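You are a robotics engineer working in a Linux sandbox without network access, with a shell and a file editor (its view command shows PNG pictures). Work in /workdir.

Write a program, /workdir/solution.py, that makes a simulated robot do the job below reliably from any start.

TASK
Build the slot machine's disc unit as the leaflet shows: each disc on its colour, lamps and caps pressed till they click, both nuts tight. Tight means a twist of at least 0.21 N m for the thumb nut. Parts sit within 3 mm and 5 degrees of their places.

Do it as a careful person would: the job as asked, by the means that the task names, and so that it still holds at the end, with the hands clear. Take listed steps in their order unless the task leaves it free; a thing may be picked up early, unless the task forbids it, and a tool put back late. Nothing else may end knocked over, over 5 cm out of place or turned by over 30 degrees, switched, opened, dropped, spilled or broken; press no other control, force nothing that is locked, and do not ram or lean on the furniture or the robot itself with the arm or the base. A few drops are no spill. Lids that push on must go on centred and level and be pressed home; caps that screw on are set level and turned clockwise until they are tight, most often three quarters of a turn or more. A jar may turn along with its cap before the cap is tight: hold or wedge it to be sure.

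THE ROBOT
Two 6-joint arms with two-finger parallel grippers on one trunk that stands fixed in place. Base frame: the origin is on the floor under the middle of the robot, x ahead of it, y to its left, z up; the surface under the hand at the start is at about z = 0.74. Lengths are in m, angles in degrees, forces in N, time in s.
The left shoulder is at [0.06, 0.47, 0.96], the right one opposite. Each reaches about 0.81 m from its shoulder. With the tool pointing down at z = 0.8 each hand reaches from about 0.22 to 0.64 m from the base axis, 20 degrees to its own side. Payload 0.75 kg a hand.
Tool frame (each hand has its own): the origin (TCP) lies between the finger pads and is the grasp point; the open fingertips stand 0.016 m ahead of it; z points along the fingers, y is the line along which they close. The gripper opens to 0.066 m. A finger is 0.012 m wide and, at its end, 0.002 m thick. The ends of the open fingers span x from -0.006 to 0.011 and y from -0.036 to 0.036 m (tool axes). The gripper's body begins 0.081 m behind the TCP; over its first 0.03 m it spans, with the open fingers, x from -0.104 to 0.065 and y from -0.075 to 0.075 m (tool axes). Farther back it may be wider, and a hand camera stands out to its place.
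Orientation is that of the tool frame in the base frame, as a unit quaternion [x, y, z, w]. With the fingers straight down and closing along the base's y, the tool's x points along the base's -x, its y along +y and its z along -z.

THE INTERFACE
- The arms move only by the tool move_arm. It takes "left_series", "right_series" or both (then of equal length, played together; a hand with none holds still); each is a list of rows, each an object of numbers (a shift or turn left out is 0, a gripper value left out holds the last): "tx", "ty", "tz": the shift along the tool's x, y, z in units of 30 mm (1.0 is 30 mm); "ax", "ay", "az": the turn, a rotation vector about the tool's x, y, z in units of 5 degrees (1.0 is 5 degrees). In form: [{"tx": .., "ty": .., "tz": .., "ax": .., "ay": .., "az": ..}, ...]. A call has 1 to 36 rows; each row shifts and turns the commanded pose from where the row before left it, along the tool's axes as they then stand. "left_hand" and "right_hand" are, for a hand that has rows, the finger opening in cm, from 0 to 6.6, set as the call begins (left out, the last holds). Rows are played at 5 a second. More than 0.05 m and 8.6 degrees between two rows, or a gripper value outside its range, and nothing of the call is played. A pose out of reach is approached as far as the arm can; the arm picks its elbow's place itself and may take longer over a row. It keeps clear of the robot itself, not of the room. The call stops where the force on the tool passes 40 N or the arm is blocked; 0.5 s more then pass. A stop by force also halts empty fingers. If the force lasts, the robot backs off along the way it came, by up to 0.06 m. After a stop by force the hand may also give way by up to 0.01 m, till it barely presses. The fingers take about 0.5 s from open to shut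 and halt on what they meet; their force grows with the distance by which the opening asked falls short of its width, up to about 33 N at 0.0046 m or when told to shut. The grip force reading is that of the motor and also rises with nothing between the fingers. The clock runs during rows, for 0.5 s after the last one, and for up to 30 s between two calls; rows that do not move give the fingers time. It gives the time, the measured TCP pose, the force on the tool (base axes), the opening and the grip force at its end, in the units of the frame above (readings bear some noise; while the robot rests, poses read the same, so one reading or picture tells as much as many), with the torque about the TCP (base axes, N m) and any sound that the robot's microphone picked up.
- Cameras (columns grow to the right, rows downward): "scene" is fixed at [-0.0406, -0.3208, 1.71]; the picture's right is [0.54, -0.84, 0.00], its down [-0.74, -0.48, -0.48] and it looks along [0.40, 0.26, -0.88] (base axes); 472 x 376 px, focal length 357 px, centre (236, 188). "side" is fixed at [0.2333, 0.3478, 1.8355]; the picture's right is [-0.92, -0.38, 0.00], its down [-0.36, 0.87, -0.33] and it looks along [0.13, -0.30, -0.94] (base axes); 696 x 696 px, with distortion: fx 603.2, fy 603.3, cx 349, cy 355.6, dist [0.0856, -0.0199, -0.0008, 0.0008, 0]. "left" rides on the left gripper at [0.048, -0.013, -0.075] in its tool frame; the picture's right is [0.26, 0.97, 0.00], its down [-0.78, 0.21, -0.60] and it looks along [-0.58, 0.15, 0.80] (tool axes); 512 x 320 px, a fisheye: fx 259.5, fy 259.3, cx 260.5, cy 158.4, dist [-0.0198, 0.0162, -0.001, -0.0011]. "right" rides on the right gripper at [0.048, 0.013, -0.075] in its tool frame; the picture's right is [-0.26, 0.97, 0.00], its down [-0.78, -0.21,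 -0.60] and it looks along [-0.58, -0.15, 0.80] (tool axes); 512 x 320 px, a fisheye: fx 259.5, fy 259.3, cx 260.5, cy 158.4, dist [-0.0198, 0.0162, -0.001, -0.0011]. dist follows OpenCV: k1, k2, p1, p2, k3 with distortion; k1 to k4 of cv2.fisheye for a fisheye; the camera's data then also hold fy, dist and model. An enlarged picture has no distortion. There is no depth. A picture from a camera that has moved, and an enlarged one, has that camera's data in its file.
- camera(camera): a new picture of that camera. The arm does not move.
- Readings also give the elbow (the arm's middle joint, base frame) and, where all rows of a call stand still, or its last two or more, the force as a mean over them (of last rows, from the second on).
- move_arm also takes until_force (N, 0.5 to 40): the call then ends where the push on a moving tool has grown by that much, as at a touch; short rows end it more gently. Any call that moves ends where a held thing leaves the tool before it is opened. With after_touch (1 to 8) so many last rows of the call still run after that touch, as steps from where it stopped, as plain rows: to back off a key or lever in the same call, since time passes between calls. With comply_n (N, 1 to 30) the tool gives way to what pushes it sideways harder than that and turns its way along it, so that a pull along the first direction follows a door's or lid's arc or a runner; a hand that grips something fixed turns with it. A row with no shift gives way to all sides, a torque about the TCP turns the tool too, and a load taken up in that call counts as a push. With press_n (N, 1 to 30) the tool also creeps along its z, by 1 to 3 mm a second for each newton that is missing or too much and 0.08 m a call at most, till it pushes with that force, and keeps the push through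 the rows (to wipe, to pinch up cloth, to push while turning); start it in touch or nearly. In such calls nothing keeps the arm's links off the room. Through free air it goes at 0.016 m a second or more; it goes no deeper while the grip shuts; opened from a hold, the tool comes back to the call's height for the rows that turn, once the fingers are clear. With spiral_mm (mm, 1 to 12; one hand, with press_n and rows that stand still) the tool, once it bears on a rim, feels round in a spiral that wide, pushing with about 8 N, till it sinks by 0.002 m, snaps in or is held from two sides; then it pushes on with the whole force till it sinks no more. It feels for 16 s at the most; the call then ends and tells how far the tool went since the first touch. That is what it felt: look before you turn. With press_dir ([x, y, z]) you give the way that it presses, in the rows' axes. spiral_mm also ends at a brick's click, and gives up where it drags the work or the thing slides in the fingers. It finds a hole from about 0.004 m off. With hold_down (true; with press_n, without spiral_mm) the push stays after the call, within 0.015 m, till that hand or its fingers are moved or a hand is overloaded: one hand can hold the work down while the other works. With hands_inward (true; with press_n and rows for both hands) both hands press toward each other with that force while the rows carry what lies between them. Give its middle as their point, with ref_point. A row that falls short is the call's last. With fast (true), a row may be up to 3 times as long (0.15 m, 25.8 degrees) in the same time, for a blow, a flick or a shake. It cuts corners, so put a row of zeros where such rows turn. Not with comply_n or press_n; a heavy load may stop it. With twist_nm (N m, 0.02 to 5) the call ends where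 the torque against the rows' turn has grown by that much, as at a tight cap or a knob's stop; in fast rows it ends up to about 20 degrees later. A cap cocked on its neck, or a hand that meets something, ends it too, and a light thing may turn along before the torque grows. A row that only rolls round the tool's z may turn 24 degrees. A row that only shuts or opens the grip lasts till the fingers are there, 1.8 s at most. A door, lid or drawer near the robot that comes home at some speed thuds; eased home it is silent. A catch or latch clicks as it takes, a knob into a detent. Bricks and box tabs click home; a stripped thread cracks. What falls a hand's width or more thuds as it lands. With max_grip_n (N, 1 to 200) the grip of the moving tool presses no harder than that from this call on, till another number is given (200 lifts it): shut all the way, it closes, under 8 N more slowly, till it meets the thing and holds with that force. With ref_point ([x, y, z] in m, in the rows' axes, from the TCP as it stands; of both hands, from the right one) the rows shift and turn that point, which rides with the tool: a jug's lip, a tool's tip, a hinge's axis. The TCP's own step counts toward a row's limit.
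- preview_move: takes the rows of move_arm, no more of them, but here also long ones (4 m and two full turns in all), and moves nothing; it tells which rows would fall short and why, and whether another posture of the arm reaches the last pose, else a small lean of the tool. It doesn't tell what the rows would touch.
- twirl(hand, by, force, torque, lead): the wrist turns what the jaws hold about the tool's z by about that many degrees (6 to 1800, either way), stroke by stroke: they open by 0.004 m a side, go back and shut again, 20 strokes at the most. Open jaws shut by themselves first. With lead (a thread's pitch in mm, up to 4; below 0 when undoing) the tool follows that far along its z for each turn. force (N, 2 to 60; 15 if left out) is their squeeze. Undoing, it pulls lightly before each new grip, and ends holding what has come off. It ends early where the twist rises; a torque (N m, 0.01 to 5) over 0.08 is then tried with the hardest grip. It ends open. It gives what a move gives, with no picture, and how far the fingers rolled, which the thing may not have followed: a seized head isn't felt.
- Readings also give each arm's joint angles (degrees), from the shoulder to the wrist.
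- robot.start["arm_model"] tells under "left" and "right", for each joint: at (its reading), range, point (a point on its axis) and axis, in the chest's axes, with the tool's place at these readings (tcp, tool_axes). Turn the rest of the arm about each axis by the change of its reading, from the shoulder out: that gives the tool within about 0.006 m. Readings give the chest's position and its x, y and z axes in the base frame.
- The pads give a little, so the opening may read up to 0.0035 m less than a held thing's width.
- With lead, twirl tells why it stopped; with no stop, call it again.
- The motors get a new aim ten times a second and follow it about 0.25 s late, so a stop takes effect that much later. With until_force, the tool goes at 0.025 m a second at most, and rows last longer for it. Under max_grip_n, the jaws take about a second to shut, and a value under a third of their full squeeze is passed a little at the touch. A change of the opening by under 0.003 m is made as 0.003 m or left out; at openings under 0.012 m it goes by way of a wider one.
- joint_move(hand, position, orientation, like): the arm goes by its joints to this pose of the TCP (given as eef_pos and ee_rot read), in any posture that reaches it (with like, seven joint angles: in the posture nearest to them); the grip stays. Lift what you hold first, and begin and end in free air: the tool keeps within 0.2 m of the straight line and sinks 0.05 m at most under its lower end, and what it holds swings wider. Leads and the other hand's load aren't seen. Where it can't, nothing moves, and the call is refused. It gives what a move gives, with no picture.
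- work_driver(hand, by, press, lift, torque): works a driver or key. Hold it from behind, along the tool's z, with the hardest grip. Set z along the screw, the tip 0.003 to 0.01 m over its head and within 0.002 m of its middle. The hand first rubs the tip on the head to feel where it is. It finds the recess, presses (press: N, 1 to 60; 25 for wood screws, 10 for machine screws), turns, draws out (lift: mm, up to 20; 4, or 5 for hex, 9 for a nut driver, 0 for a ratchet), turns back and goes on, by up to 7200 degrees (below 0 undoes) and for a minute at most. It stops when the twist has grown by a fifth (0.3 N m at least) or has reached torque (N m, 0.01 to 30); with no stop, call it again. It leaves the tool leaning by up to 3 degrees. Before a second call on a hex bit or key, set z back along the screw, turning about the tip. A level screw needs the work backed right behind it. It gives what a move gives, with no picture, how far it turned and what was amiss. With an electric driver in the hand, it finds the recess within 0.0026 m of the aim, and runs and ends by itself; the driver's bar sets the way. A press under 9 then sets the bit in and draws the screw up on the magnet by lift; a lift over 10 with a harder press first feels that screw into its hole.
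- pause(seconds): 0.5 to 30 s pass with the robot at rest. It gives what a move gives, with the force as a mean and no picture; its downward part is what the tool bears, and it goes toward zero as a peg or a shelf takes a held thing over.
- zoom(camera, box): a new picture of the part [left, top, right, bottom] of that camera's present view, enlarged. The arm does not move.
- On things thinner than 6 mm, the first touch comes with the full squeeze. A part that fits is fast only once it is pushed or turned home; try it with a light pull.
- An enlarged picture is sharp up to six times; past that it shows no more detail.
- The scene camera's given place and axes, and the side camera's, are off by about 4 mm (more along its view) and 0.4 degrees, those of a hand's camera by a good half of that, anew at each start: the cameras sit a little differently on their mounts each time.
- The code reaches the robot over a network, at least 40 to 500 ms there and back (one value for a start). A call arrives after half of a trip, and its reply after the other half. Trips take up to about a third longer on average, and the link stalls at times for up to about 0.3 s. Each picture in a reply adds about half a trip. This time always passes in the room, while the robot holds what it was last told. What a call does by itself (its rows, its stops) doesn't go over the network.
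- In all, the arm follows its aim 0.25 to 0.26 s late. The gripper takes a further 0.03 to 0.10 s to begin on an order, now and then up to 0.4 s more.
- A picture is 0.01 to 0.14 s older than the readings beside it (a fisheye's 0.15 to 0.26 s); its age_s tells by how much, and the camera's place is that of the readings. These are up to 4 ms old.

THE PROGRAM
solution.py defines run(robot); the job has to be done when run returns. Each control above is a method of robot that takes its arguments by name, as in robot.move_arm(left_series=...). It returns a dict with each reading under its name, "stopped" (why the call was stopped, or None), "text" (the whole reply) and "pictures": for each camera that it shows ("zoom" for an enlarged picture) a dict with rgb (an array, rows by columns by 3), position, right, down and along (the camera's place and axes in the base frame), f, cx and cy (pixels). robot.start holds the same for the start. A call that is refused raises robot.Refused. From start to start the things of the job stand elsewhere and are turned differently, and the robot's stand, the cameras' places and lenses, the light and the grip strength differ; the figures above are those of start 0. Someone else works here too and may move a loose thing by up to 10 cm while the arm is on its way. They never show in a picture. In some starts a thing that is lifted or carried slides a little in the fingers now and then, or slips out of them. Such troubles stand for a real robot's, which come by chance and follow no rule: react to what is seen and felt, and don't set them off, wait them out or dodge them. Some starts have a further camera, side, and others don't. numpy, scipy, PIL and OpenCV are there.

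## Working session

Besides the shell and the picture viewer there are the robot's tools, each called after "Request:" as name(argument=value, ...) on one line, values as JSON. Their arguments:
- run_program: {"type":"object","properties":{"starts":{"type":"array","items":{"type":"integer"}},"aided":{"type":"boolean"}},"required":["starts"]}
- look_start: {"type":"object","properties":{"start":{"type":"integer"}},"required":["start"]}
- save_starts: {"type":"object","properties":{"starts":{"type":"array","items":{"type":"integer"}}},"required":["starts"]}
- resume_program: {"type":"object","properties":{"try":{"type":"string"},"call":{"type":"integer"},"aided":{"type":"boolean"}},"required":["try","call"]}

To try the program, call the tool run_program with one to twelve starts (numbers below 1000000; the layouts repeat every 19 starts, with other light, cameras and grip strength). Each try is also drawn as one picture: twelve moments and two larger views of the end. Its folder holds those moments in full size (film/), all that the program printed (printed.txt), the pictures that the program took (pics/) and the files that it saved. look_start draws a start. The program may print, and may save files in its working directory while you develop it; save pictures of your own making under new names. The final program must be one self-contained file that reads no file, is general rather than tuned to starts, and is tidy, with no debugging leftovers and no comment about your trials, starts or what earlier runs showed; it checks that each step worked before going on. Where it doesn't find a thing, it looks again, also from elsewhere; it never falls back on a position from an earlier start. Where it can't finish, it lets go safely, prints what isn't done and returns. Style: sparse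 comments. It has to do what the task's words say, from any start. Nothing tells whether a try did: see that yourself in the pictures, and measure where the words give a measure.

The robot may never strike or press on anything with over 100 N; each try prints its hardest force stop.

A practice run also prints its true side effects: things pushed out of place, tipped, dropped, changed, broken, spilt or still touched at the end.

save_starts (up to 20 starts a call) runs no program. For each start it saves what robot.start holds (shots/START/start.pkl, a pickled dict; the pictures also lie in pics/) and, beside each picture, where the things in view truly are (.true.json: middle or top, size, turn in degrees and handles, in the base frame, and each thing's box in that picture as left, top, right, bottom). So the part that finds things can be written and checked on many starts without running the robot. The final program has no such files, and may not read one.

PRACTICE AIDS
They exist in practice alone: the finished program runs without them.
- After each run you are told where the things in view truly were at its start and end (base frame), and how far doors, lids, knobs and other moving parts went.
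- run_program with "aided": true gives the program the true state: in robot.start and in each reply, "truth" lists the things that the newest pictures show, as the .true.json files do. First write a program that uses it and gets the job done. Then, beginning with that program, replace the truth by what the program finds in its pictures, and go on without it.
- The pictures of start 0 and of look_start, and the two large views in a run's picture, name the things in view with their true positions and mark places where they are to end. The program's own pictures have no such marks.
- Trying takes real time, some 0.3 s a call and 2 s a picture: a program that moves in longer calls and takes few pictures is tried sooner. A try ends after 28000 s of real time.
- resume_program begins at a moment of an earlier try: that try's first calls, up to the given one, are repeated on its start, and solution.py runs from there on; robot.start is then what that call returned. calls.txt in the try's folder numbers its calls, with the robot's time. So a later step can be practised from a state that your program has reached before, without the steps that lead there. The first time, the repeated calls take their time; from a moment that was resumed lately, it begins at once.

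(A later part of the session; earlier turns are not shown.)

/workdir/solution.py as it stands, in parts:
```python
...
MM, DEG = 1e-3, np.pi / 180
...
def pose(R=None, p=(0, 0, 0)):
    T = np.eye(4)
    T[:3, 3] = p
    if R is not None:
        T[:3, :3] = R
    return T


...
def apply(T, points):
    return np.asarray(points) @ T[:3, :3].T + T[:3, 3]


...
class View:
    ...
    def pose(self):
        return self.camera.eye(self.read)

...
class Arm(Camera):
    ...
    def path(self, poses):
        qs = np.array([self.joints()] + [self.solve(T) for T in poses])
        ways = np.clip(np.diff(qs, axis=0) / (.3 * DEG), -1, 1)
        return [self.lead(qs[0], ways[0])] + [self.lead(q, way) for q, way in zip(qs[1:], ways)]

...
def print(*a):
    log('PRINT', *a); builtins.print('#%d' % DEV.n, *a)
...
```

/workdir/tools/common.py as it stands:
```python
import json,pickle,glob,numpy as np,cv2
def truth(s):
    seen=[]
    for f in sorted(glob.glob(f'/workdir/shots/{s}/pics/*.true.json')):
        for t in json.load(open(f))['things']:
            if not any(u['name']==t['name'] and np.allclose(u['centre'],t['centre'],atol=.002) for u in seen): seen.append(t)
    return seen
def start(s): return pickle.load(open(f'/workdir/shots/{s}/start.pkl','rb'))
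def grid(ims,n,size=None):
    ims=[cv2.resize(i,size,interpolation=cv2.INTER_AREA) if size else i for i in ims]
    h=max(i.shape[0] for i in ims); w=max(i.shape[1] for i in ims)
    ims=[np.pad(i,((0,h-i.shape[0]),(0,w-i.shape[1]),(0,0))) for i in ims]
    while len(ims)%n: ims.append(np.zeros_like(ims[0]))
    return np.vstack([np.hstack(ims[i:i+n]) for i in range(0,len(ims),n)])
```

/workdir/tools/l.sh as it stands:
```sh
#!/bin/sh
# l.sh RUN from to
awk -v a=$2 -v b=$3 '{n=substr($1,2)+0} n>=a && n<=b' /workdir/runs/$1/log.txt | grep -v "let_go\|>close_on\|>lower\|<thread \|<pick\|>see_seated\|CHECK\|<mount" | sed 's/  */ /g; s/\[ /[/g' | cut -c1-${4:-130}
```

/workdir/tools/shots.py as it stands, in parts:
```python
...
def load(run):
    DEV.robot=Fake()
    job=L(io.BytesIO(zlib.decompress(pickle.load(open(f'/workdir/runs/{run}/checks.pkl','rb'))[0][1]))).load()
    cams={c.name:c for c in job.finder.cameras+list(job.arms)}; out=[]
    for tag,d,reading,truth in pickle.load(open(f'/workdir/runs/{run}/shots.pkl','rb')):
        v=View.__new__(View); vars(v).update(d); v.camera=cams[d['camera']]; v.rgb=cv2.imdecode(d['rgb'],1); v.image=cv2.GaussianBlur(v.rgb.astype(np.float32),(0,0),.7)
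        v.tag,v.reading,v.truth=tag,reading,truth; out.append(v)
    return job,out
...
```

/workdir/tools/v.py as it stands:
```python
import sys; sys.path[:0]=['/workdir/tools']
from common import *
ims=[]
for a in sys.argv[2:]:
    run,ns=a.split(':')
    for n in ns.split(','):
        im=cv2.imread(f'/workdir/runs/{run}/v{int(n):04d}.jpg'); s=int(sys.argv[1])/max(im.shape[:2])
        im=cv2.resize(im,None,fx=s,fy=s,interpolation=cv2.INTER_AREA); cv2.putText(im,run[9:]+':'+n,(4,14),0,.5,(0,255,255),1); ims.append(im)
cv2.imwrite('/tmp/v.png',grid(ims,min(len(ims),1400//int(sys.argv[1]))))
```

Request:
run_program(starts=[254,255,256,257,258,259,260,261], aided=true)

```text
start 254: the program ran to its end; ended at 2007 s after 1356 calls; force stops 0; side effects: none; picture: runs/030_start254/film.png
truly, at the start (base frame, m): disc chassis middle [0.493, 0.049, 0.781], turned -98.0 degrees; fruit disc middle [0.541, 0.521, 0.755], turned 116.0 degrees; fruit disc middle [0.457, 0.363, 0.755], turned -58.0 degrees; fruit disc middle [0.668, 0.346, 0.755], turned -29.0 degrees; window bar middle [0.287, 0.039, 0.757], turned -101.0 degrees; spacer middle [0.389, -0.282, 0.758], turned -103.0 degrees; spacer middle [0.366, -0.384, 0.758], turned -103.0 degrees; lamp middle [0.486, -0.304, 0.753], turned -103.0 degrees; hub cap middle [0.438, -0.293, 0.752], turned -103.0 degrees; lamp middle [0.475, -0.355, 0.753], turned -103.0 degrees; hub cap middle [0.426, -0.344, 0.752], turned -103.0 degrees; lamp middle [0.464, -0.405, 0.753], turned -103.0 degrees; hub cap middle [0.415, -0.394, 0.752], turned -103.0 degrees; thumb nut middle [0.34, -0.271, 0.751], turned -103.0 degrees; thumb nut middle [0.317, -0.373, 0.751], turned -103.0 degrees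; wooden rest middle [0.287, 0.039, 0.747], turned -101.0 degrees
truly, at the end (base frame, m): disc chassis middle [0.492, 0.049, 0.781], turned -98.0 degrees; fruit disc middle [0.51, 0.158, 0.798], turned 77.0 degrees; fruit disc middle [0.495, 0.049, 0.798], turned -42.0 degrees; fruit disc middle [0.481, -0.06, 0.798], turned 78.0 degrees; window bar middle [0.461, 0.054, 0.804], turned -98.0 degrees; spacer middle [0.486, 0.237, 0.787], turned -31.0 degrees; spacer middle [0.438, -0.13, 0.787], turned -89.0 degrees; lamp middle [0.462, 0.054, 0.783], turned -11.0 degrees; hub cap middle [0.481, -0.06, 0.822], turned -85.0 degrees; lamp middle [0.476, 0.163, 0.783], turned -23.0 degrees; hub cap middle [0.51, 0.158, 0.822], turned -85.0 degrees; lamp middle [0.447, -0.056, 0.783], turned -78.0 degrees; hub cap middle [0.495, 0.049, 0.822], turned -124.0 degrees; thumb nut middle [0.486, 0.237, 0.814], turned 69.0 degrees; thumb nut middle [0.365, -0.364, 0.758], turned -75.0 degrees; parts tray middle [0.402, -0.338, 0.746], turned -103.0 degrees
#265 Trouble: test drop
#379 Trouble: test drop
#503 Trouble: test drop
#738 Trouble: test drop
#917 Trouble: test drop
#1045 Trouble: no nut is to be seen
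#1234 Trouble: no nut is to be seen
#1325 Trouble: no nut is to be seen
#1354 GAVE UP
#1357 FAILED SEATS [13]

start 255: the program ran to its end; ended at 2016 s after 1418 calls; force stops 0; side effects: none; picture: runs/030_start255/film.png
truly, at the start (base frame, m): disc chassis middle [0.531, 0.072, 0.781], turned 73.0 degrees; fruit disc middle [0.515, 0.448, 0.755], turned -95.0 degrees; fruit disc middle [0.391, 0.338, 0.755], turned -78.0 degrees; fruit disc middle [0.661, 0.381, 0.755], turned 119.0 degrees; window bar middle [0.365, 0.049, 0.757], turned -100.0 degrees; spacer middle [0.372, -0.248, 0.758], turned -109.0 degrees; spacer middle [0.338, -0.347, 0.758], turned -109.0 degrees; lamp middle [0.467, -0.281, 0.753], turned -109.0 degrees; hub cap middle [0.42, -0.265, 0.752], turned -109.0 degrees; lamp middle [0.45, -0.33, 0.753], turned -109.0 degrees; hub cap middle [0.403, -0.314, 0.752], turned -109.0 degrees; lamp middle [0.433, -0.379, 0.753], turned -109.0 degrees; hub cap middle [0.386, -0.363, 0.752], turned -109.0 degrees; thumb nut middle [0.325, -0.232, 0.751], turned -109.0 degrees; thumb nut middle [0.291, -0.33, 0.751], turned -109.0 degrees; wooden rest middle [0.365, 0.049, 0.747], turned -100.0 degrees
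truly, at the end (base frame, m): disc chassis middle [0.531, 0.072, 0.781], turned 73.0 degrees; fruit disc middle [0.496, -0.032, 0.798], turned -96.0 degrees; fruit disc middle [0.529, 0.073, 0.798], turned -37.0 degrees; fruit disc middle [0.561, 0.178, 0.798], turned 97.0 degrees; window bar middle [0.561, 0.064, 0.804], turned -107.0 degrees; spacer middle [0.507, -0.114, 0.787], turned 77.0 degrees; spacer middle [0.616, 0.24, 0.787], turned 151.0 degrees; lamp middle [0.529, -0.042, 0.783], turned -1.0 degrees; hub cap middle [0.453, -0.326, 0.752], turned -42.0 degrees; lamp middle [0.383, -0.024, 0.747], turned 155.0 degrees; hub cap middle [0.407, -0.31, 0.752], turned -108.0 degrees; lamp middle [0.438, -0.375, 0.753], turned -108.0 degrees; hub cap middle [0.391, -0.36, 0.752], turned -108.0 degrees; thumb nut middle [0.468, -0.281, 0.758], turned -155.0 degrees; thumb nut middle [0.296, -0.329, 0.751], turned -108.0 degrees; parts tray middle [0.383, -0.303, 0.746], turned -108.0 degrees
#72 Trouble: test drop
#218 Trouble: test drop
#233 Trouble: there is no grip on the fallen lamp
#234 Trouble: there is no grip on the fallen lamp
#234 Trouble: there is no grip on the fallen lamp
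#234 Trouble: there is no grip on the fallen lamp
#234 Trouble: there is no grip on the fallen lamp
#234 Trouble: there is no grip on the fallen lamp
#395 Trouble: test drop
#460 Trouble: something is in the way of the right hand
#500 Trouble: something is in the way of the right hand
#553 Trouble: something is in the way of the right hand
#592 Trouble: something is in the way of the right hand
#632 Trouble: something is in the way of the right hand
#671 Trouble: something is in the way of the right hand
#702 Trouble: test drop
#829 Trouble: test drop
#973 Trouble: test drop
#1157 Trouble: the nut does not stay upright
#1315 Trouble: the nut does not stay upright
#1407 GAVE UP
#1419 FAILED SEATS [1, 6, 12]

start 256: the program ran to its end; ended at 1740 s after 1247 calls; force stops 0; side effects: none; picture: runs/030_start256/film.png
truly, at the start (base frame, m): disc chassis middle [0.474, 0.023, 0.781], turned -98.0 degrees; fruit disc middle [0.3, 0.458, 0.755], turned 107.0 degrees; fruit disc middle [0.374, 0.312, 0.755], turned 93.0 degrees; fruit disc middle [0.615, 0.343, 0.755], turned -134.0 degrees; window bar middle [0.298, 0.037, 0.757], turned -96.0 degrees; spacer middle [0.441, -0.281, 0.758], turned -93.0 degrees; spacer middle [0.435, -0.384, 0.758], turned -93.0 degrees; lamp middle [0.541, -0.286, 0.753], turned -93.0 degrees; hub cap middle [0.491, -0.283, 0.752], turned -93.0 degrees; lamp middle [0.538, -0.338, 0.753], turned -93.0 degrees; hub cap middle [0.488, -0.335, 0.752], turned -93.0 degrees; lamp middle [0.535, -0.39, 0.753], turned -93.0 degrees; hub cap middle [0.485, -0.387, 0.752], turned -93.0 degrees; thumb nut middle [0.391, -0.278, 0.751], turned -93.0 degrees; thumb nut middle [0.385, -0.381, 0.751], turned -93.0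 degrees; wooden rest middle [0.298, 0.037, 0.747], turned -96.0 degrees
truly, at the end (base frame, m): disc chassis middle [0.474, 0.023, 0.781], turned -98.0 degrees; fruit disc middle [0.492, 0.132, 0.798], turned 74.0 degrees; fruit disc middle [0.477, 0.023, 0.798], turned 132.0 degrees; fruit disc middle [0.462, -0.087, 0.798], turned -126.0 degrees; window bar middle [0.298, 0.037, 0.757], turned -96.0 degrees; spacer middle [0.468, 0.211, 0.787], turned 163.0 degrees; spacer middle [0.413, -0.189, 0.748], turned 49.0 degrees; lamp middle [0.458, 0.136, 0.783], turned -12.0 degrees; hub cap middle [0.462, -0.086, 0.822], turned -19.0 degrees; lamp middle [0.443, 0.027, 0.783], turned -12.0 degrees; hub cap middle [0.492, 0.132, 0.822], turned 32.0 degrees; lamp middle [0.429, -0.082, 0.783], turned -71.0 degrees; hub cap middle [0.477, 0.023, 0.822], turned -113.0 degrees; thumb nut middle [0.391, -0.278, 0.751], turned -93.0 degrees; thumb nut middle [0.385, -0.381, 0.751], turned -93.0 degrees; parts tray middle [0.463, -0.334, 0.746], turned -93.0 degrees
#315 Trouble: test drop
#466 Trouble: the cap at -110 mm along the chassis does not go over its peg
#592 Trouble: test drop
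#694 Trouble: test drop
#722 Trouble: the right arm was stopped on its way
#813 Trouble: test drop
#1225 Trouble: no spacer is to be seen
#1247 GAVE UP
#1248 FAILED SEATS [10]

start 257: the program ran to its end; ended at 1195 s after 710 calls; force stops 0; side effects: none; picture: runs/030_start257/film.png
truly, at the start (base frame, m): disc chassis middle [0.413, -0.095, 0.781], turned -96.0 degrees; fruit disc middle [0.338, 0.408, 0.755], turned -156.0 degrees; fruit disc middle [0.354, 0.267, 0.755], turned -92.0 degrees; fruit disc middle [0.611, 0.157, 0.755], turned -110.0 degrees; window bar middle [0.254, -0.072, 0.757], turned -92.0 degrees; spacer middle [0.344, -0.368, 0.758], turned -103.0 degrees; spacer middle [0.32, -0.47, 0.758], turned -103.0 degrees; lamp middle [0.441, -0.391, 0.753], turned -103.0 degrees; hub cap middle [0.393, -0.38, 0.752], turned -103.0 degrees; lamp middle [0.43, -0.442, 0.753], turned -103.0 degrees; hub cap middle [0.381, -0.43, 0.752], turned -103.0 degrees; lamp middle [0.418, -0.492, 0.753], turned -103.0 degrees; hub cap middle [0.369, -0.481, 0.752], turned -103.0 degrees; thumb nut middle [0.295, -0.357, 0.751], turned -103.0 degrees; thumb nut middle [0.272, -0.458, 0.751], turned -103.0 degrees; wooden rest middle [0.254, -0.072, 0.747], turned -92.0 degrees
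truly, at the end (base frame, m): disc chassis middle [0.413, -0.095, 0.781], turned -96.0 degrees; fruit disc middle [0.428, 0.014, 0.798], turned 166.0 degrees; fruit disc middle [0.418, -0.022, 0.814], turned -144.0 degrees; fruit disc middle [0.611, 0.157, 0.755], turned -110.0 degrees; window bar middle [0.254, -0.076, 0.757], turned -92.0 degrees; spacer middle [0.402, 0.092, 0.787], turned -44.0 degrees; spacer middle [0.362, -0.275, 0.787], turned -73.0 degrees; lamp middle [0.394, 0.018, 0.783], turned -13.0 degrees; hub cap middle [0.393, -0.38, 0.752], turned -103.0 degrees; lamp middle [0.382, -0.092, 0.783], turned -88.0 degrees; hub cap middle [0.381, -0.43, 0.752], turned -103.0 degrees; lamp middle [0.371, -0.201, 0.783], turned 132.0 degrees; hub cap middle [0.369, -0.481, 0.752], turned -103.0 degrees; thumb nut middle [0.295, -0.357, 0.751], turned -103.0 degrees; thumb nut middle [0.272, -0.458, 0.751], turned -103.0 degrees; parts tray middle [0.357, -0.425, 0.746], turned -103.0 degrees
#144 Trouble: test drop
#294 Trouble: test drop
#366 Trouble: test drop
#378 Trouble: there is no grip on the fallen green disc
#379 Trouble: there is no grip on the fallen green disc
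#379 Trouble: there is no grip on the fallen green disc
#379 Trouble: there is no grip on the fallen green disc
#379 Trouble: there is no grip on the fallen green disc
#379 Trouble: there is no grip on the fallen green disc
#379 Trouble: no grip brings the cap to its place
#379 Trouble: no grip brings the cap to its place
#379 Trouble: no grip brings the cap to its place
#379 Trouble: no grip brings the cap to its place
#379 Trouble: no grip brings the cap to its place
#379 Trouble: no grip brings the cap to its place
#379 Trouble: no grip brings the cap to its place
#486 Trouble: something is in the way of the left hand
#523 Trouble: something is in the way of the left hand
#557 Trouble: something is in the way of the left hand
#594 Trouble: something is in the way of the left hand
#631 Trouble: something is in the way of the left hand
#671 Trouble: something is in the way of the left hand
#708 Trouble: something is in the way of the left hand
#710 FAILED SEATS [4, 6, 11]

start 258: the program ran to its end; ended at 1861 s after 1131 calls; force stops 0; side effects: none; picture: runs/030_start258/film.png
truly, at the start (base frame, m): disc chassis middle [0.498, 0.004, 0.781], turned -95.0 degrees; fruit disc middle [0.316, 0.47, 0.755], turned -97.0 degrees; fruit disc middle [0.285, 0.235, 0.755], turned -59.0 degrees; fruit disc middle [0.538, 0.34, 0.755], turned -20.0 degrees; window bar middle [0.284, -0.049, 0.757], turned -80.0 degrees; spacer middle [0.537, -0.298, 0.758], turned -101.0 degrees; spacer middle [0.517, -0.4, 0.758], turned -101.0 degrees; lamp middle [0.635, -0.317, 0.753], turned -101.0 degrees; hub cap middle [0.586, -0.308, 0.752], turned -101.0 degrees; lamp middle [0.625, -0.368, 0.753], turned -101.0 degrees; hub cap middle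 [0.576, -0.359, 0.752], turned -101.0 degrees; lamp middle [0.615, -0.419, 0.753], turned -101.0 degrees; hub cap middle [0.566, -0.41, 0.752], turned -101.0 degrees; thumb nut middle [0.488, -0.289, 0.751], turned -101.0 degrees; thumb nut middle [0.468, -0.391, 0.751], turned -101.0 degrees; wooden rest middle [0.284, -0.049, 0.747], turned -80.0 degrees
truly, at the end (base frame, m): disc chassis middle [0.498, 0.004, 0.781], turned -95.0 degrees; fruit disc middle [0.511, 0.113, 0.798], turned -60.0 degrees; fruit disc middle [0.502, 0.004, 0.798], turned 62.0 degrees; fruit disc middle [0.492, -0.106, 0.798], turned -96.0 degrees; window bar middle [0.284, -0.049, 0.757], turned -80.0 degrees; spacer middle [0.601, -0.123, 0.748], turned -78.0 degrees; spacer middle [0.484, 0.191, 0.787], turned 94.0 degrees; lamp middle [0.467, 0.007, 0.783], turned -67.0 degrees; hub cap middle [0.492, -0.105, 0.822], turned 42.0 degrees; lamp middle [0.458, -0.103, 0.783], turned -69.0 degrees; hub cap middle [0.511, 0.114, 0.822], turned 30.0 degrees; lamp middle [0.477, 0.117, 0.783], turned -16.0 degrees; hub cap middle [0.501, 0.004, 0.822], turned -16.0 degrees; thumb nut middle [0.488, -0.29, 0.751], turned -104.0 degrees; thumb nut middle [0.468, -0.391, 0.751], turned -101.0 degrees; parts tray middle [0.551, -0.354, 0.746], turned -101.0 degrees
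#163 Trouble: the lamp is not where it was
#243 Trouble: test drop
#367 Trouble: test drop
#428 Trouble: test drop
#606 Trouble: test drop
#694 Trouble: test drop
#1030 Trouble: no spacer is to be seen
#1131 GAVE UP
#1132 FAILED SEATS [10]

start 259: the program ran to its end; ended at 2153 s after 1434 calls; force stops 0; side effects: none; picture: runs/030_start259/film.png
truly, at the start (base frame, m): disc chassis middle [0.418, -0.034, 0.781], turned -94.0 degrees; fruit disc middle [0.524, 0.477, 0.755], turned 134.0 degrees; fruit disc middle [0.456, 0.339, 0.755], turned -5.0 degrees; fruit disc middle [0.679, 0.269, 0.755], turned -81.0 degrees; window bar middle [0.261, 0.011, 0.757], turned -106.0 degrees; spacer middle [0.275, -0.321, 0.758], turned -103.0 degrees; spacer middle [0.252, -0.422, 0.758], turned -103.0 degrees; lamp middle [0.373, -0.343, 0.753], turned -103.0 degrees; hub cap middle [0.324, -0.332, 0.752], turned -103.0 degrees; lamp middle [0.361, -0.394, 0.753], turned -103.0 degrees; hub cap middle [0.312, -0.383, 0.752], turned -103.0 degrees; lamp middle [0.349, -0.444, 0.753], turned -103.0 degrees; hub cap middle [0.301, -0.433, 0.752], turned -103.0 degrees; thumb nut middle [0.227, -0.309, 0.751], turned -103.0 degrees; thumb nut middle [0.203, -0.411, 0.751], turned -103.0 degrees; wooden rest middle [0.261, 0.011, 0.747], turned -106.0 degrees
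truly, at the end (base frame, m): disc chassis middle [0.418, -0.034, 0.781], turned -94.0 degrees; fruit disc middle [0.43, 0.075, 0.798], turned 83.0 degrees; fruit disc middle [0.422, -0.035, 0.798], turned 19.0 degrees; fruit disc middle [0.345, 0.169, 0.775], turned 31.0 degrees; window bar middle [0.282, 0.002, 0.757], turned -111.0 degrees; spacer middle [0.401, 0.152, 0.787], turned 1.0 degrees; spacer middle [0.373, -0.216, 0.787], turned -77.0 degrees; lamp middle [0.359, 0.263, 0.747], turned 152.0 degrees; hub cap middle [0.43, 0.075, 0.822], turned -135.0 degrees; lamp middle [0.361, -0.394, 0.753], turned -103.0 degrees; hub cap middle [0.421, -0.035, 0.822], turned -168.0 degrees; lamp middle [0.349, -0.444, 0.753], turned -103.0 degrees; hub cap middle [0.413, -0.144, 0.822], turned -67.0 degrees; thumb nut middle [0.227, -0.309, 0.751], turned -103.0 degrees; thumb nut middle [0.203, -0.411, 0.751], turned -103.0 degrees; parts tray middle [0.288, -0.377, 0.746], turned -103.0 degrees
#56 Trouble: test drop
#78 Trouble: something is in the way of the right hand
#296 Trouble: the lamp does not stay upright
#491 GAVE UP
#566 Trouble: the blue disc is not where it was
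#591 Trouble: test drop
#628 Trouble: the blue disc is not where it was
#758 Trouble: no blue disc is to be seen
#825 Trouble: no blue disc is to be seen
#891 Trouble: no blue disc is to be seen
#956 Trouble: no blue disc is to be seen
#1000 Trouble: test drop
#1061 Trouble: test drop
#1141 Trouble: test drop
#1294 Trouble: something is in the way of the left hand
#1322 Trouble: something is in the way of the left hand
#1350 Trouble: something is in the way of the left hand
#1379 Trouble: something is in the way of the left hand
#1400 Trouble: there is no grip on the bar
#1416 Trouble: there is no grip on the bar
#1435 Trouble: there is no grip on the bar
#1435 FAILED SEATS [0, 5, 11]

start 260: the program ran to its end; ended at 3196 s after 1751 calls; force stops 0; side effects: none; picture: runs/030_start260/film.png
truly, at the start (base frame, m): disc chassis middle [0.493, -0.036, 0.781], turned -91.0 degrees; fruit disc middle [0.59, 0.46, 0.755], turned -60.0 degrees; fruit disc middle [0.519, 0.298, 0.755], turned -155.0 degrees; fruit disc middle [0.691, 0.246, 0.755], turned -71.0 degrees; window bar middle [0.337, -0.01, 0.757], turned -95.0 degrees; spacer middle [0.331, -0.325, 0.758], turned -101.0 degrees; spacer middle [0.311, -0.427, 0.758], turned -101.0 degrees; lamp middle [0.429, -0.345, 0.753], turned -101.0 degrees; hub cap middle [0.38, -0.335, 0.752], turned -101.0 degrees; lamp middle [0.419, -0.396, 0.753], turned -101.0 degrees; hub cap middle [0.37, -0.386, 0.752], turned -101.0 degrees; lamp middle [0.409, -0.447, 0.753], turned -101.0 degrees; hub cap middle [0.36, -0.437, 0.752], turned -101.0 degrees; thumb nut middle [0.282, -0.315, 0.751], turned -101.0 degrees; thumb nut middle [0.262, -0.417, 0.751], turned -101.0 degrees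; wooden rest middle [0.337, -0.01, 0.747], turned -95.0 degrees
truly, at the end (base frame, m): disc chassis middle [0.49, -0.036, 0.781], turned -90.0 degrees; fruit disc middle [0.493, 0.074, 0.798], turned -104.0 degrees; fruit disc middle [0.427, 0.089, 0.788], turned -98.0 degrees; fruit disc middle [0.691, 0.246, 0.755], turned -71.0 degrees; window bar middle [0.459, -0.036, 0.804], turned -90.0 degrees; spacer middle [0.459, 0.149, 0.787], turned 76.0 degrees; spacer middle [0.459, -0.222, 0.787], turned -142.0 degrees; lamp middle [0.459, -0.036, 0.783], turned -16.0 degrees; hub cap middle [0.493, -0.036, 0.822], turned -20.0 degrees; lamp middle [0.459, -0.146, 0.783], turned 2.0 degrees; hub cap middle [0.493, 0.074, 0.822], turned 37.0 degrees; lamp middle [0.459, 0.074, 0.783], turned -7.0 degrees; hub cap middle [0.493, -0.146, 0.822], turned -71.0 degrees; thumb nut middle [0.373, -0.114, 0.754], turned 139.0 degrees; thumb nut middle [0.588, 0.398, 0.747], turned -167.0 degrees; parts tray middle [0.345, -0.381, 0.746], turned -101.0 degrees
#134 Trouble: test drop
#239 Trouble: the green disc is not where it was
#262 Trouble: test drop
#414 Trouble: no green disc is to be seen
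#492 Trouble: no green disc is to be seen
#564 Trouble: no green disc is to be seen
#642 Trouble: no green disc is to be seen
#688 GAVE UP
#707 Trouble: test drop
#1013 Trouble: test drop
#1096 Trouble: test drop
#1202 Trouble: something is in the way of the left hand
#1239 Trouble: something is in the way of the left hand
#1337 Trouble: test drop
#1390 Trouble: something is in the way of the right hand
#1541 Trouble: no nut is to be seen
#1747 GAVE UP
#1753 FAILED SEATS [4, 12]

start 261: the program ran to its end; ended at 1597 s after 1173 calls; force stops 0; side effects: none; picture: runs/030_start261/film.png
truly, at the start (base frame, m): disc chassis middle [0.361, 0.062, 0.781], turned -84.0 degrees; fruit disc middle [0.426, 0.504, 0.755], turned 99.0 degrees; fruit disc middle [0.25, 0.411, 0.755], turned 24.0 degrees; fruit disc middle [0.514, 0.38, 0.755], turned 6.0 degrees; window bar middle [0.22, 0.116, 0.757], turned -90.0 degrees; spacer middle [0.36, -0.283, 0.758], turned -50.0 degrees; spacer middle [0.427, -0.363, 0.758], turned -50.0 degrees; lamp middle [0.437, -0.219, 0.753], turned -50.0 degrees; hub cap middle [0.399, -0.251, 0.752], turned -50.0 degrees; lamp middle [0.471, -0.259, 0.753], turned -50.0 degrees; hub cap middle [0.432, -0.291, 0.752], turned -50.0 degrees; lamp middle [0.504, -0.299, 0.753], turned -50.0 degrees; hub cap middle [0.465, -0.331, 0.752], turned -50.0 degrees; thumb nut middle [0.322, -0.315, 0.751], turned -50.0 degrees; thumb nut middle [0.389, -0.395, 0.751], turned -50.0 degrees; wooden rest middle [0.22, 0.116, 0.747], turned -90.0 degrees
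truly, at the end (base frame, m): disc chassis middle [0.361, 0.062, 0.781], turned -84.0 degrees; fruit disc middle [0.353, 0.172, 0.798], turned 49.0 degrees; fruit disc middle [0.364, 0.062, 0.798], turned -58.0 degrees; fruit disc middle [0.376, -0.048, 0.798], turned 10.0 degrees; window bar middle [0.22, 0.116, 0.757], turned -90.0 degrees; spacer middle [0.254, -0.197, 0.748], turned -134.0 degrees; spacer middle [0.312, 0.243, 0.787], turned 94.0 degrees; lamp middle [0.342, -0.051, 0.783], turned -59.0 degrees; hub cap middle [0.375, -0.047, 0.822], turned -31.0 degrees; lamp middle [0.33, 0.059, 0.783], turned -1.0 degrees; hub cap middle [0.353, 0.171, 0.822], turned 17.0 degrees; lamp middle [0.319, 0.168, 0.783], turned 42.0 degrees; hub cap middle [0.364, 0.062, 0.822], turned 34.0 degrees; thumb nut middle [0.317, -0.312, 0.751], turned -52.0 degrees; thumb nut middle [0.381, -0.394, 0.751], turned -52.0 degrees; parts tray middle [0.408, -0.307, 0.746], turned -52.0 degrees
#91 Trouble: test drop
#192 Trouble: test drop
#245 Trouble: the fingers missed the lamp
#293 Trouble: the lamp is not where it was
#587 Trouble: test drop
#618 Trouble: something is in the way of the right hand
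#734 Trouble: test drop
#1123 Trouble: no spacer is to be seen
#1171 GAVE UP
#1174 FAILED SEATS [10]
```

```bash
cd /workdir
f(){ sh tools/l.sh 030_start$1 $2 $3 200 | grep "$4" | sed 's/ t[0-9]* / /; s/\([0-9]\)\.[0-9]\b/\1/g; s/\. / /g; s/RIGHT//; s/ s[0-9]* \[[^]]*\]//; s/ cpu.*//' | head -${5:-6}; echo; }
f 254 917 1045 "RIGHT\|fit nut.*/[89]" 8; f 256 813 1000 "RIGHT\|fit spa" 4; f 258 694 900 "RIGHT\|fit spa" 4; f 261 734 900 "RIGHT\|fit spa" 4; f 255 395 560 "RIGHT\|PRINT\|>pick\|>thread" 7; f 255 973 1157 RIGHT 4; f 259 56 296 RIGHT 5; f 260 1337 1541 "RIGHT\|PRINT" 
```

```text
#925  nut [318 -381 758] cost 100 right tilts 45 -35 y0 -> 100 [361 -387 744] err [-4 -2 0] z 0.751 tilt 179/180
#962 fit nut 0.86 n96 err [-4 -4 -7] z 0.758 tilt 89/90
#990 fit nut 0.89 n96 err [-12 -4 10] z 0.758 tilt 91/90
#998 fit nut 0.93 n104 err [-14 -4 12] z 0.758 tilt 91/90
#1016 fit nut 0.88 n99 err [-7 -4 6] z 0.758 tilt 90/90

#819 fit spacer 1.00 n117 err [-3 0 0] z 0.748 tilt 89/90
#843 fit spacer 0.57 n34 err [-180 -155 -14] z 0.787 tilt 30/0
#853 fit spacer 0.89 n39 err [-153 82 -3] z 0.748 tilt 89/90
#879 fit spacer 1.00 n82 err [-6 3 -6] z 0.748 tilt 88/90

#700 fit spacer 0.96 n140 err [-0 -3 0] z 0.748 tilt 89/90
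#709 fit spacer 0.98 n139 err [-0 -2 -0] z 0.748 tilt 89/90
#721 fit spacer 0.96 n136 err [-0 -3 0] z 0.748 tilt 90/90
#732 fit spacer 0.61 n34 err [-218 -124 -18] z 0.787 tilt 41/180

#743 fit spacer 1.00 n87 err [1 0 -1] z 0.748 tilt 89/90
#755 fit spacer 0.69 n47 err [3 -7 -1] z 0.748 tilt 87/90
#776 fit spacer 0.98 n107 err [1 1 -0] z 0.748 tilt 89/90
#777 fit spacer 0.91 n52 err [1 -1 -3] z 0.748 tilt 88/90

#395 PRINT Trouble: test drop
#408  cap [510 -147 756] cost 106 right tilts -35 45 y0 -> 100 [451 -329 744] err [2 0 0] z 0.748 tilt 179/175
#437  cap [452 -318 751] cost 9 right tilts 45 -35 y0 -> 9 [469 -279 744] err [1 0 -0] z 0.752 tilt 88/88
#460 PRINT Trouble: something is in the way of the right hand
#479  cap [461 -320 751] cost 8 right tilts 45 -35 y0 -> 7 [469 -279 744] err [2 0 -0] z 0.752 tilt 87/86
#500 PRINT Trouble: something is in the way of the right hand
#519  cap [460 -320 751] cost 10 right tilts 45 -35 y0 -> 10 [469 -279 744] err [2 0 -0] z 0.752 tilt 90/90

#985  nut [330 -202 762] cost 95 right tilts 35 -30 y0 -> 95 [376 -244 744] err [2 1 -0] z 0.756 tilt 159/160
#1018  nut [382 -239 764] cost 90 right tilts 0 0 y1 -> 90 [472 -279 743] err [1 0 6] z 0.758 tilt 90/90
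#1046  nut [479 -277 764] cost 90 right tilts 0 0 y1 -> 90 [421 -263 743] err [-0 0 6] z 0.758 tilt 90/90
#1071  nut [428 -260 764] cost 90 right tilts 0 0 y1 -> 90 [472 -279 743] err [0 1 6] z 0.758 tilt 90/90

#70  lamp [447 -107 781] cost 51 right tilts -15 55 y0 -> 20 [217 -135 760] err [-1 -1 1] z 0.780 tilt 90/90
#80  lamp [448 -107 780] cost 90 right tilts 0 0 y1 -> 90 [302 5 740 ] err [-0 -1 0] z 0.780 tilt 89/90
#113  lamp [308 13 747] cost 90 left tilts 0 0 y1 -> 90 [248 -30 760.] err [1 -1 0] z 0.747 tilt 90/90
#152  lamp [252 -37 768] cost 90 right tilts 0 0 y1 -> 91 [302 5 740 ] err [0 -3 1] z 0.767 tilt 90/90
#187  lamp [304 14 746] cost 90 left tilts 0 0 y1 -> 90 [249 -30 760 ] err [-1 -2 -0] z 0.747 tilt 90/90

#1337 PRINT Trouble: test drop
#1346  nut [355 103 754 ] cost 118 right tilts -35 45 y0 -> 100 [332 -321 744] err [-3 3 -0] z 0.747 tilt 179/180
#1376  nut [342 -325 764] cost 14 right tilts -35 45 y0 -> 10 [419 -391 744] err [-1 4 6] z 0.758 tilt 90/90
#1390 PRINT Trouble: something is in the way of the right hand
#1392  nut [343 -326 763 ] cost 90 right tilts 0 0 y1 -> 90 [374 -57 740 ] err [-0 3 5 ] z 0.758 tilt 90/90
#1421  nut [377 -52 759] cost 90 right tilts 0 0 y1 -> 90 [372 -107 740 ] err [-2 3 5] z 0.754 tilt 90/90
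```

```bash
cd /workdir && cat tools/calls.py | head -20; python3 tools/calls.py 030_start255 456 460; python3 tools/calls.py 030_start260 1387 1390; python3 tools/calls.py 030_start259 76 78; python3 tools/calls.py 030_start261 616 618;  sh tools/l.sh 030_start261 600 618 150 | grep "RIGHT\|>" ; sh tools/l.sh 030_start260 1377 1390 100 | grep ">";  sh tools/l.sh 030_start256 700 722 150 | grep "RIGHT\|>\|ODD"; sed -n 701,709p runs/030_start258/calls.txt | tr '\n' ';'
```

```text
import sys,pickle,numpy as np
np.set_printoptions(precision=1,suppress=True,linewidth=220)
run,a,b=sys.argv[1],int(sys.argv[2]),int(sys.argv[3])
for n,name,k,r in pickle.load(open(f'/workdir/runs/{run}/calls.pkl','rb')):
    if a<=n<=b and name!='camera':
        hands=[k['hand']] if 'hand' in k else [h for h in('left','right') if h+'_series' in k]
        opts={x:(len(y) if x.endswith('series') else np.round(y,2).tolist()) for x,y in k.items() if x not in('hand','position','orientation','like','press_dir')}
        for h in hands:
            print(n,'t%.1f'%r['t'],name[:5],h[0],np.array(k['position'])*1e3 if 'position' in k else opts,'->',np.array(r[h+'_eef_pos'])*1e3,'F',np.array(r[h+'_force']),'M',r[h+'_moment'],'w%.1f g%.0f'%(r[h+'_grip_width']*1e3,r[h+'_grasp_force']),r.get('heard') or '',(r['stopped'] or '')[:70])
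456 t623.6 move_ r {'right_series': 22} -> [ 473.9 -268.3  791.4] F [-10.6  -8.    6.6] M [1.04, -0.31, 0.61] w15.6 g32  
458 t624.8 joint r [ 489.9 -264.   806.5] -> [ 476.7 -268.5  791.6] F [-10.3  -6.9   3.2] M [0.93, -0.4, 1.17] w15.6 g32  
459 t625.6 joint r [ 471.7 -263.3  781.3] -> [ 480.  -264.9  790.1] F [ 2.3 -1.6 16.5] M [2.5, -0.52, 0.47] w15.6 g33  
460 t626.5 joint r [ 471.8 -263.3  771.2] -> [ 480.  -264.5  789.3] F [-8.2 -9.9 24.5] M [3.84, -0.94, 1.21] w15.6 g32  
1388 t2488.4 move_ r {'right_series': 2} -> [ 341.3 -322.6  799.2] F [ 3.   1.2 -0.3] M [0.08, -0.1, 0.12] w45.8 g0  
1389 t2489.5 joint r [ 345.  -319.6  803.7] -> [ 341.5 -322.6  799.3] F [-2.2 -2.4  1. ] M [0.02, 0.09, 0.06] w45.8 g0  
1390 t2490.8 joint r [ 329.1 -327.8  773.8] -> [ 341.5 -323.7  797. ] F [ 2.7  1.7 -4.7] M [-0.01, -0.12, -0.02] w45.8 g0  stopped (right hand): the arm was blocked (arm near the robot's body);
76 t104.5 joint r [ 450.1 -108.1  839.6] -> [ 440.2 -113.1  815.8] F [-0.9 -0.7 -3.2] M [0.04, -0.04, -0.03] w33.1 g0  
77 t105.3 joint r [ 431.1 -110.3  809.9] -> [ 432.1 -114.   806.2] F [1.2 0.8 1.9] M [-0.12, 0.05, 0.05] w33.1 g0  
78 t106.1 joint r [ 431.3 -110.5  792.9] -> [ 437.4 -111.   798.6] F [ 3.4  1.5 11. ] M [-0.56, 0.31, 0.16] w32.7 g0  
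616 t750.7 joint r [ 476.1 -191.8  808.7] -> [ 466.2 -195.5  791.2] F [-1.2 -0.6 -1.8] M [0.01, 0.06, -0.09] w27.7 g32  
617 t751.5 joint r [ 455.8 -192.   781.5] -> [ 455.6 -195.4  777.8] F [ 1.7 -0.5  1.8] M [-0.1, 0.04, 0.11] w27.7 g32  
618 t752.3 joint r [ 455.8 -191.9  771.5] -> [ 455.4 -195.1  772.6] F [-3.3 -3.3 11.4] M [0.01, 0.08, 0.02] w27.7 g32  
#600 t726 RIGHT spacer [278.6 -21.2 747.8] cost 91 right tilts -5 0 y1 -> 90 [454.9 -193.5 744.2] err [2.2 1.6 -0.2] z 0.748 tilt 89.9/90 cpu4
#600 t726 >grasp right spacer T [3.5 0. 13.5] 0.014
#613 t746 >set_down right [454.9 -193.5 744.2] T
#719 t923 RIGHT spacer [194.7 55.5 747.7] cost 14 right tilts 40 -40 y0 -> 10 [280.3 -111.9 759.9] err [-3.1 -1. -0.3] z 0.748 tilt 90.0/90 cpu5
#719 t923 >grasp right spacer T [3.5 0. 13.5] 0.014
#721 t939 ODD move_arm {'right hand out of reach, approached as far as the arm can': "row 27 (row 27: the arm would meet the robot's body; short by 0.
#721 t939 ODD out of reach
701 1073.9 s move_arm;702 1074.1 s zoom;703 1079.2 s move_arm;704 1079.5 s zoom;705 1083.3 s move_arm;706 1083.5 s zoom;707 1088.8 s move_arm;708 1089.1 s camera;709 1089.6 s zoom;
```

```bash
cd /workdir && python3 tools/v.py 280 030_start258:700,702,704 030_start254:962 030_start255:1046; python3 - <<'E'
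import sys,pickle; sys.path[:0]=['/workdir']
import os; os.chdir('/tmp')
from solution import *
from builtins import print
for run,ns in (('030_start255',(456,460)),('030_start260',(1390,)),('030_start259',(78,)),('029_start253',(152,)),('030_start256',(721,))):
    for n,name,k,r in pickle.load(open(f'/workdir/runs/{run}/calls.pkl','rb')):
        if n in ns:
            T=pose(Rotation.from_quat(r['right_ee_rot']).as_matrix(),r['right_eef_pos'])
            print(run,n,np.array(r['right_joint angles']),'wrist',apply(T,(0,0,-.2))*1e3,'corner',apply(T,(-.104,0,-.081))*1e3,'tilt%.0f'%(-np.arcsin(T[2,0])/DEG),'left',np.array(r['left_eef_pos'])*1e3)
E
```

```text
030_start255 456 [ 36.7  50.8   0.   69.  -25.6  86.2 -40.4] wrist [ 485.  -152.8  954.3] corner [ 485.8 -137.1  797.1] tilt-35 left [ 332.   413.7 1011.2]
030_start255 460 [ 36.7  50.7   0.   69.1 -25.7  83.9 -39. ] wrist [ 485.2 -153.4  955.5] corner [ 492.5 -133.6  798.9] tilt-34 left [ 332.   413.6 1011.2]
030_start260 1390 [  43.2   12.9    0.   149.6 -114.5   28.4  -24.3] wrist [ 216.6 -322.5  953.2] corner [ 209.8 -319.5  795.4] tilt-39 left [ 342.   411.5 1010.4]
030_start259 78 [  46.4   37.4    0.    87.1  -10.7   43.3 -129.8] wrist [ 389.  -125.   992.1] corner [ 317.1 -121.4  851.5] tilt-14 left [308.4 367.2 989.2]
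029_start253 152 [  33.    23.1    0.   138.8 -146.1   18.9  -20.3] wrist [ 282.4 -325.8  927.5] corner [ 268.  -334.7  770.3] tilt-35 left [ 340.2  415.2 1013.4]
030_start256 721 [  60.6   43.     0.    83.8   49.1   53.3 -104.2] wrist [300.3 -44.9 959.2] corner [191.   66.  932.1] tilt39 left [ 334.1  413.5 1011.9]
```

View /tmp/v.png

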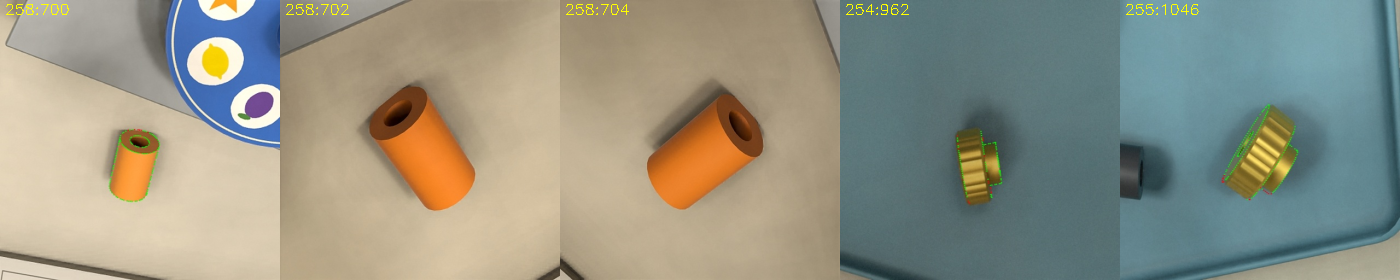

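```bash
cd /workdir && f(){ sh tools/l.sh 030_start$1 $2 $3 200 | grep "$4" | sed 's/ t[0-9]* / /; s/\([0-9]\)\.[0-9]\b/\1/g; s/\. / /g; s/RIGHT//; s/ s[0-9]* \[[^]]*\]//; s/ cpu.*//' | head -${5:-6}; echo; }
f 259 591 700 "RIGHT\|fit blue\|PRINT" 9; f 260 262 414 "RIGHT\|fit green" 5; f 257 366 378 "fit green"; awk '$1>262 && $1<310 && /camera/ {printf $1" "}' runs/030_start260/calls.txt; awk '$1>628 && $1<670 && /camera/ {printf $1" "}' runs/030_start259/calls.txt
```

```text
#591 PRINT Trouble: test drop
#597 fit blue disc 0.93 n555 err [0 -3 -0] z 0.760 tilt 20/20
#601 fit blue disc 0.94 n571 err [0 -3 -0] z 0.760 tilt 20/20
#601  blue disc [535 115 745] cost 4 left tilts -15 -30 y0 -> 5 [301 150 759] err [0 -3 -0] z 0.760 tilt 20/20
#603 fit blue disc 0.98 n481 err [-0 -3 -0] z 0.760 tilt 20/20
#611 fit blue disc 0.97 n443 err [0 -3 -0] z 0.760 tilt 20/20
#616 fit blue disc 0.94 n380 err [0 -3 0] z 0.798 tilt 5/5
#621 fit blue disc 0.95 n379 err [0 -3 -0] z 0.782 tilt 4/5
#628 fit blue disc 0.23 n115 err [0 -5 -1] z 0.777 tilt 0/11

#340 fit green disc 0.74 n52 err [9 6 5] z 0.789 tilt 143/74

#372 fit green disc 0.73 n37 err [1 6 1] z 0.814 tilt 163/52
#374 fit green disc 0.66 n33 err [12 3 -2] z 0.814 tilt 101/52
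#378 fit green disc 1.00 n46 err [13 6 4] z 0.814 tilt 166/52

267 270 273 277 280 282 288 291 295 630 634 637 640 642 644 648 652 655 
```

```bash
cd /workdir && python3 tools/v.py 280 030_start259:628,630,631 030_start260:267 030_start257:378; sh tools/l.sh 030_start259 628 760 140 | head -8
```

```text
#628 t931 fit blue disc 0.23 n115 s1.9 [-2.1 2.3 0.3 0.1 0.2 0.1] err [0. -5.4 -1.9] z 0.777 tilt 0.2/11
#628 t931 fit blue disc 0.28 n153 s2.3 [3.1 9.3 1. 0. -0.2 0. ] err [5.1 1.6 -1.2] z 0.777 tilt 0.2/11
#628 t931 PRINT Trouble: the blue disc is not where it was
#629 t937 >mount the disc at +110 
#758 t1146 PRINT Trouble: no blue disc is to be seen
#759 t1148 >mount the disc at +110 [ WARN:0@0.032] global loadsave.cpp:275 findDecoder imread_('/workdir/runs/030_start259/v0630.jpg'): can't open/read file: check file path/integrity
Traceback (most recent call last):
  File "/workdir/tools/v.py", line 7, in <module>
    im=cv2.imread(f'/workdir/runs/{run}/v{int(n):04d}.jpg'); s=int(sys.argv[1])/max(im.shape[:2])
                                                                                    ^^^^^^^^
AttributeError: 'NoneType' object has no attribute 'shape'
```

View /tmp/v.png

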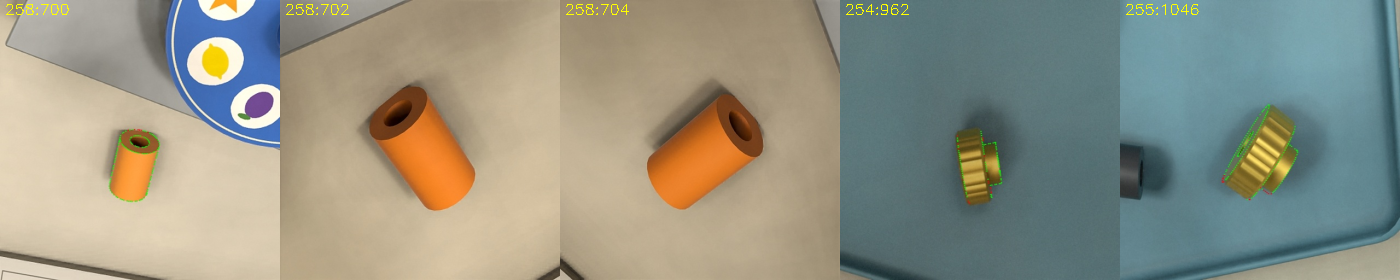

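```bash
cd /workdir && ls runs/030_start259/v06[23]*.jpg | sed 's/.*\/v//' | tr '\n' ' '; python3 tools/v.py 280 030_start259:628,631,632 030_start260:267 030_start257:378
```

```text
0621.jpg 0628.jpg 0631.jpg 0632.jpg 0633.jpg 0635.jpg 0636.jpg 0638.jpg 0639.jpg 
```

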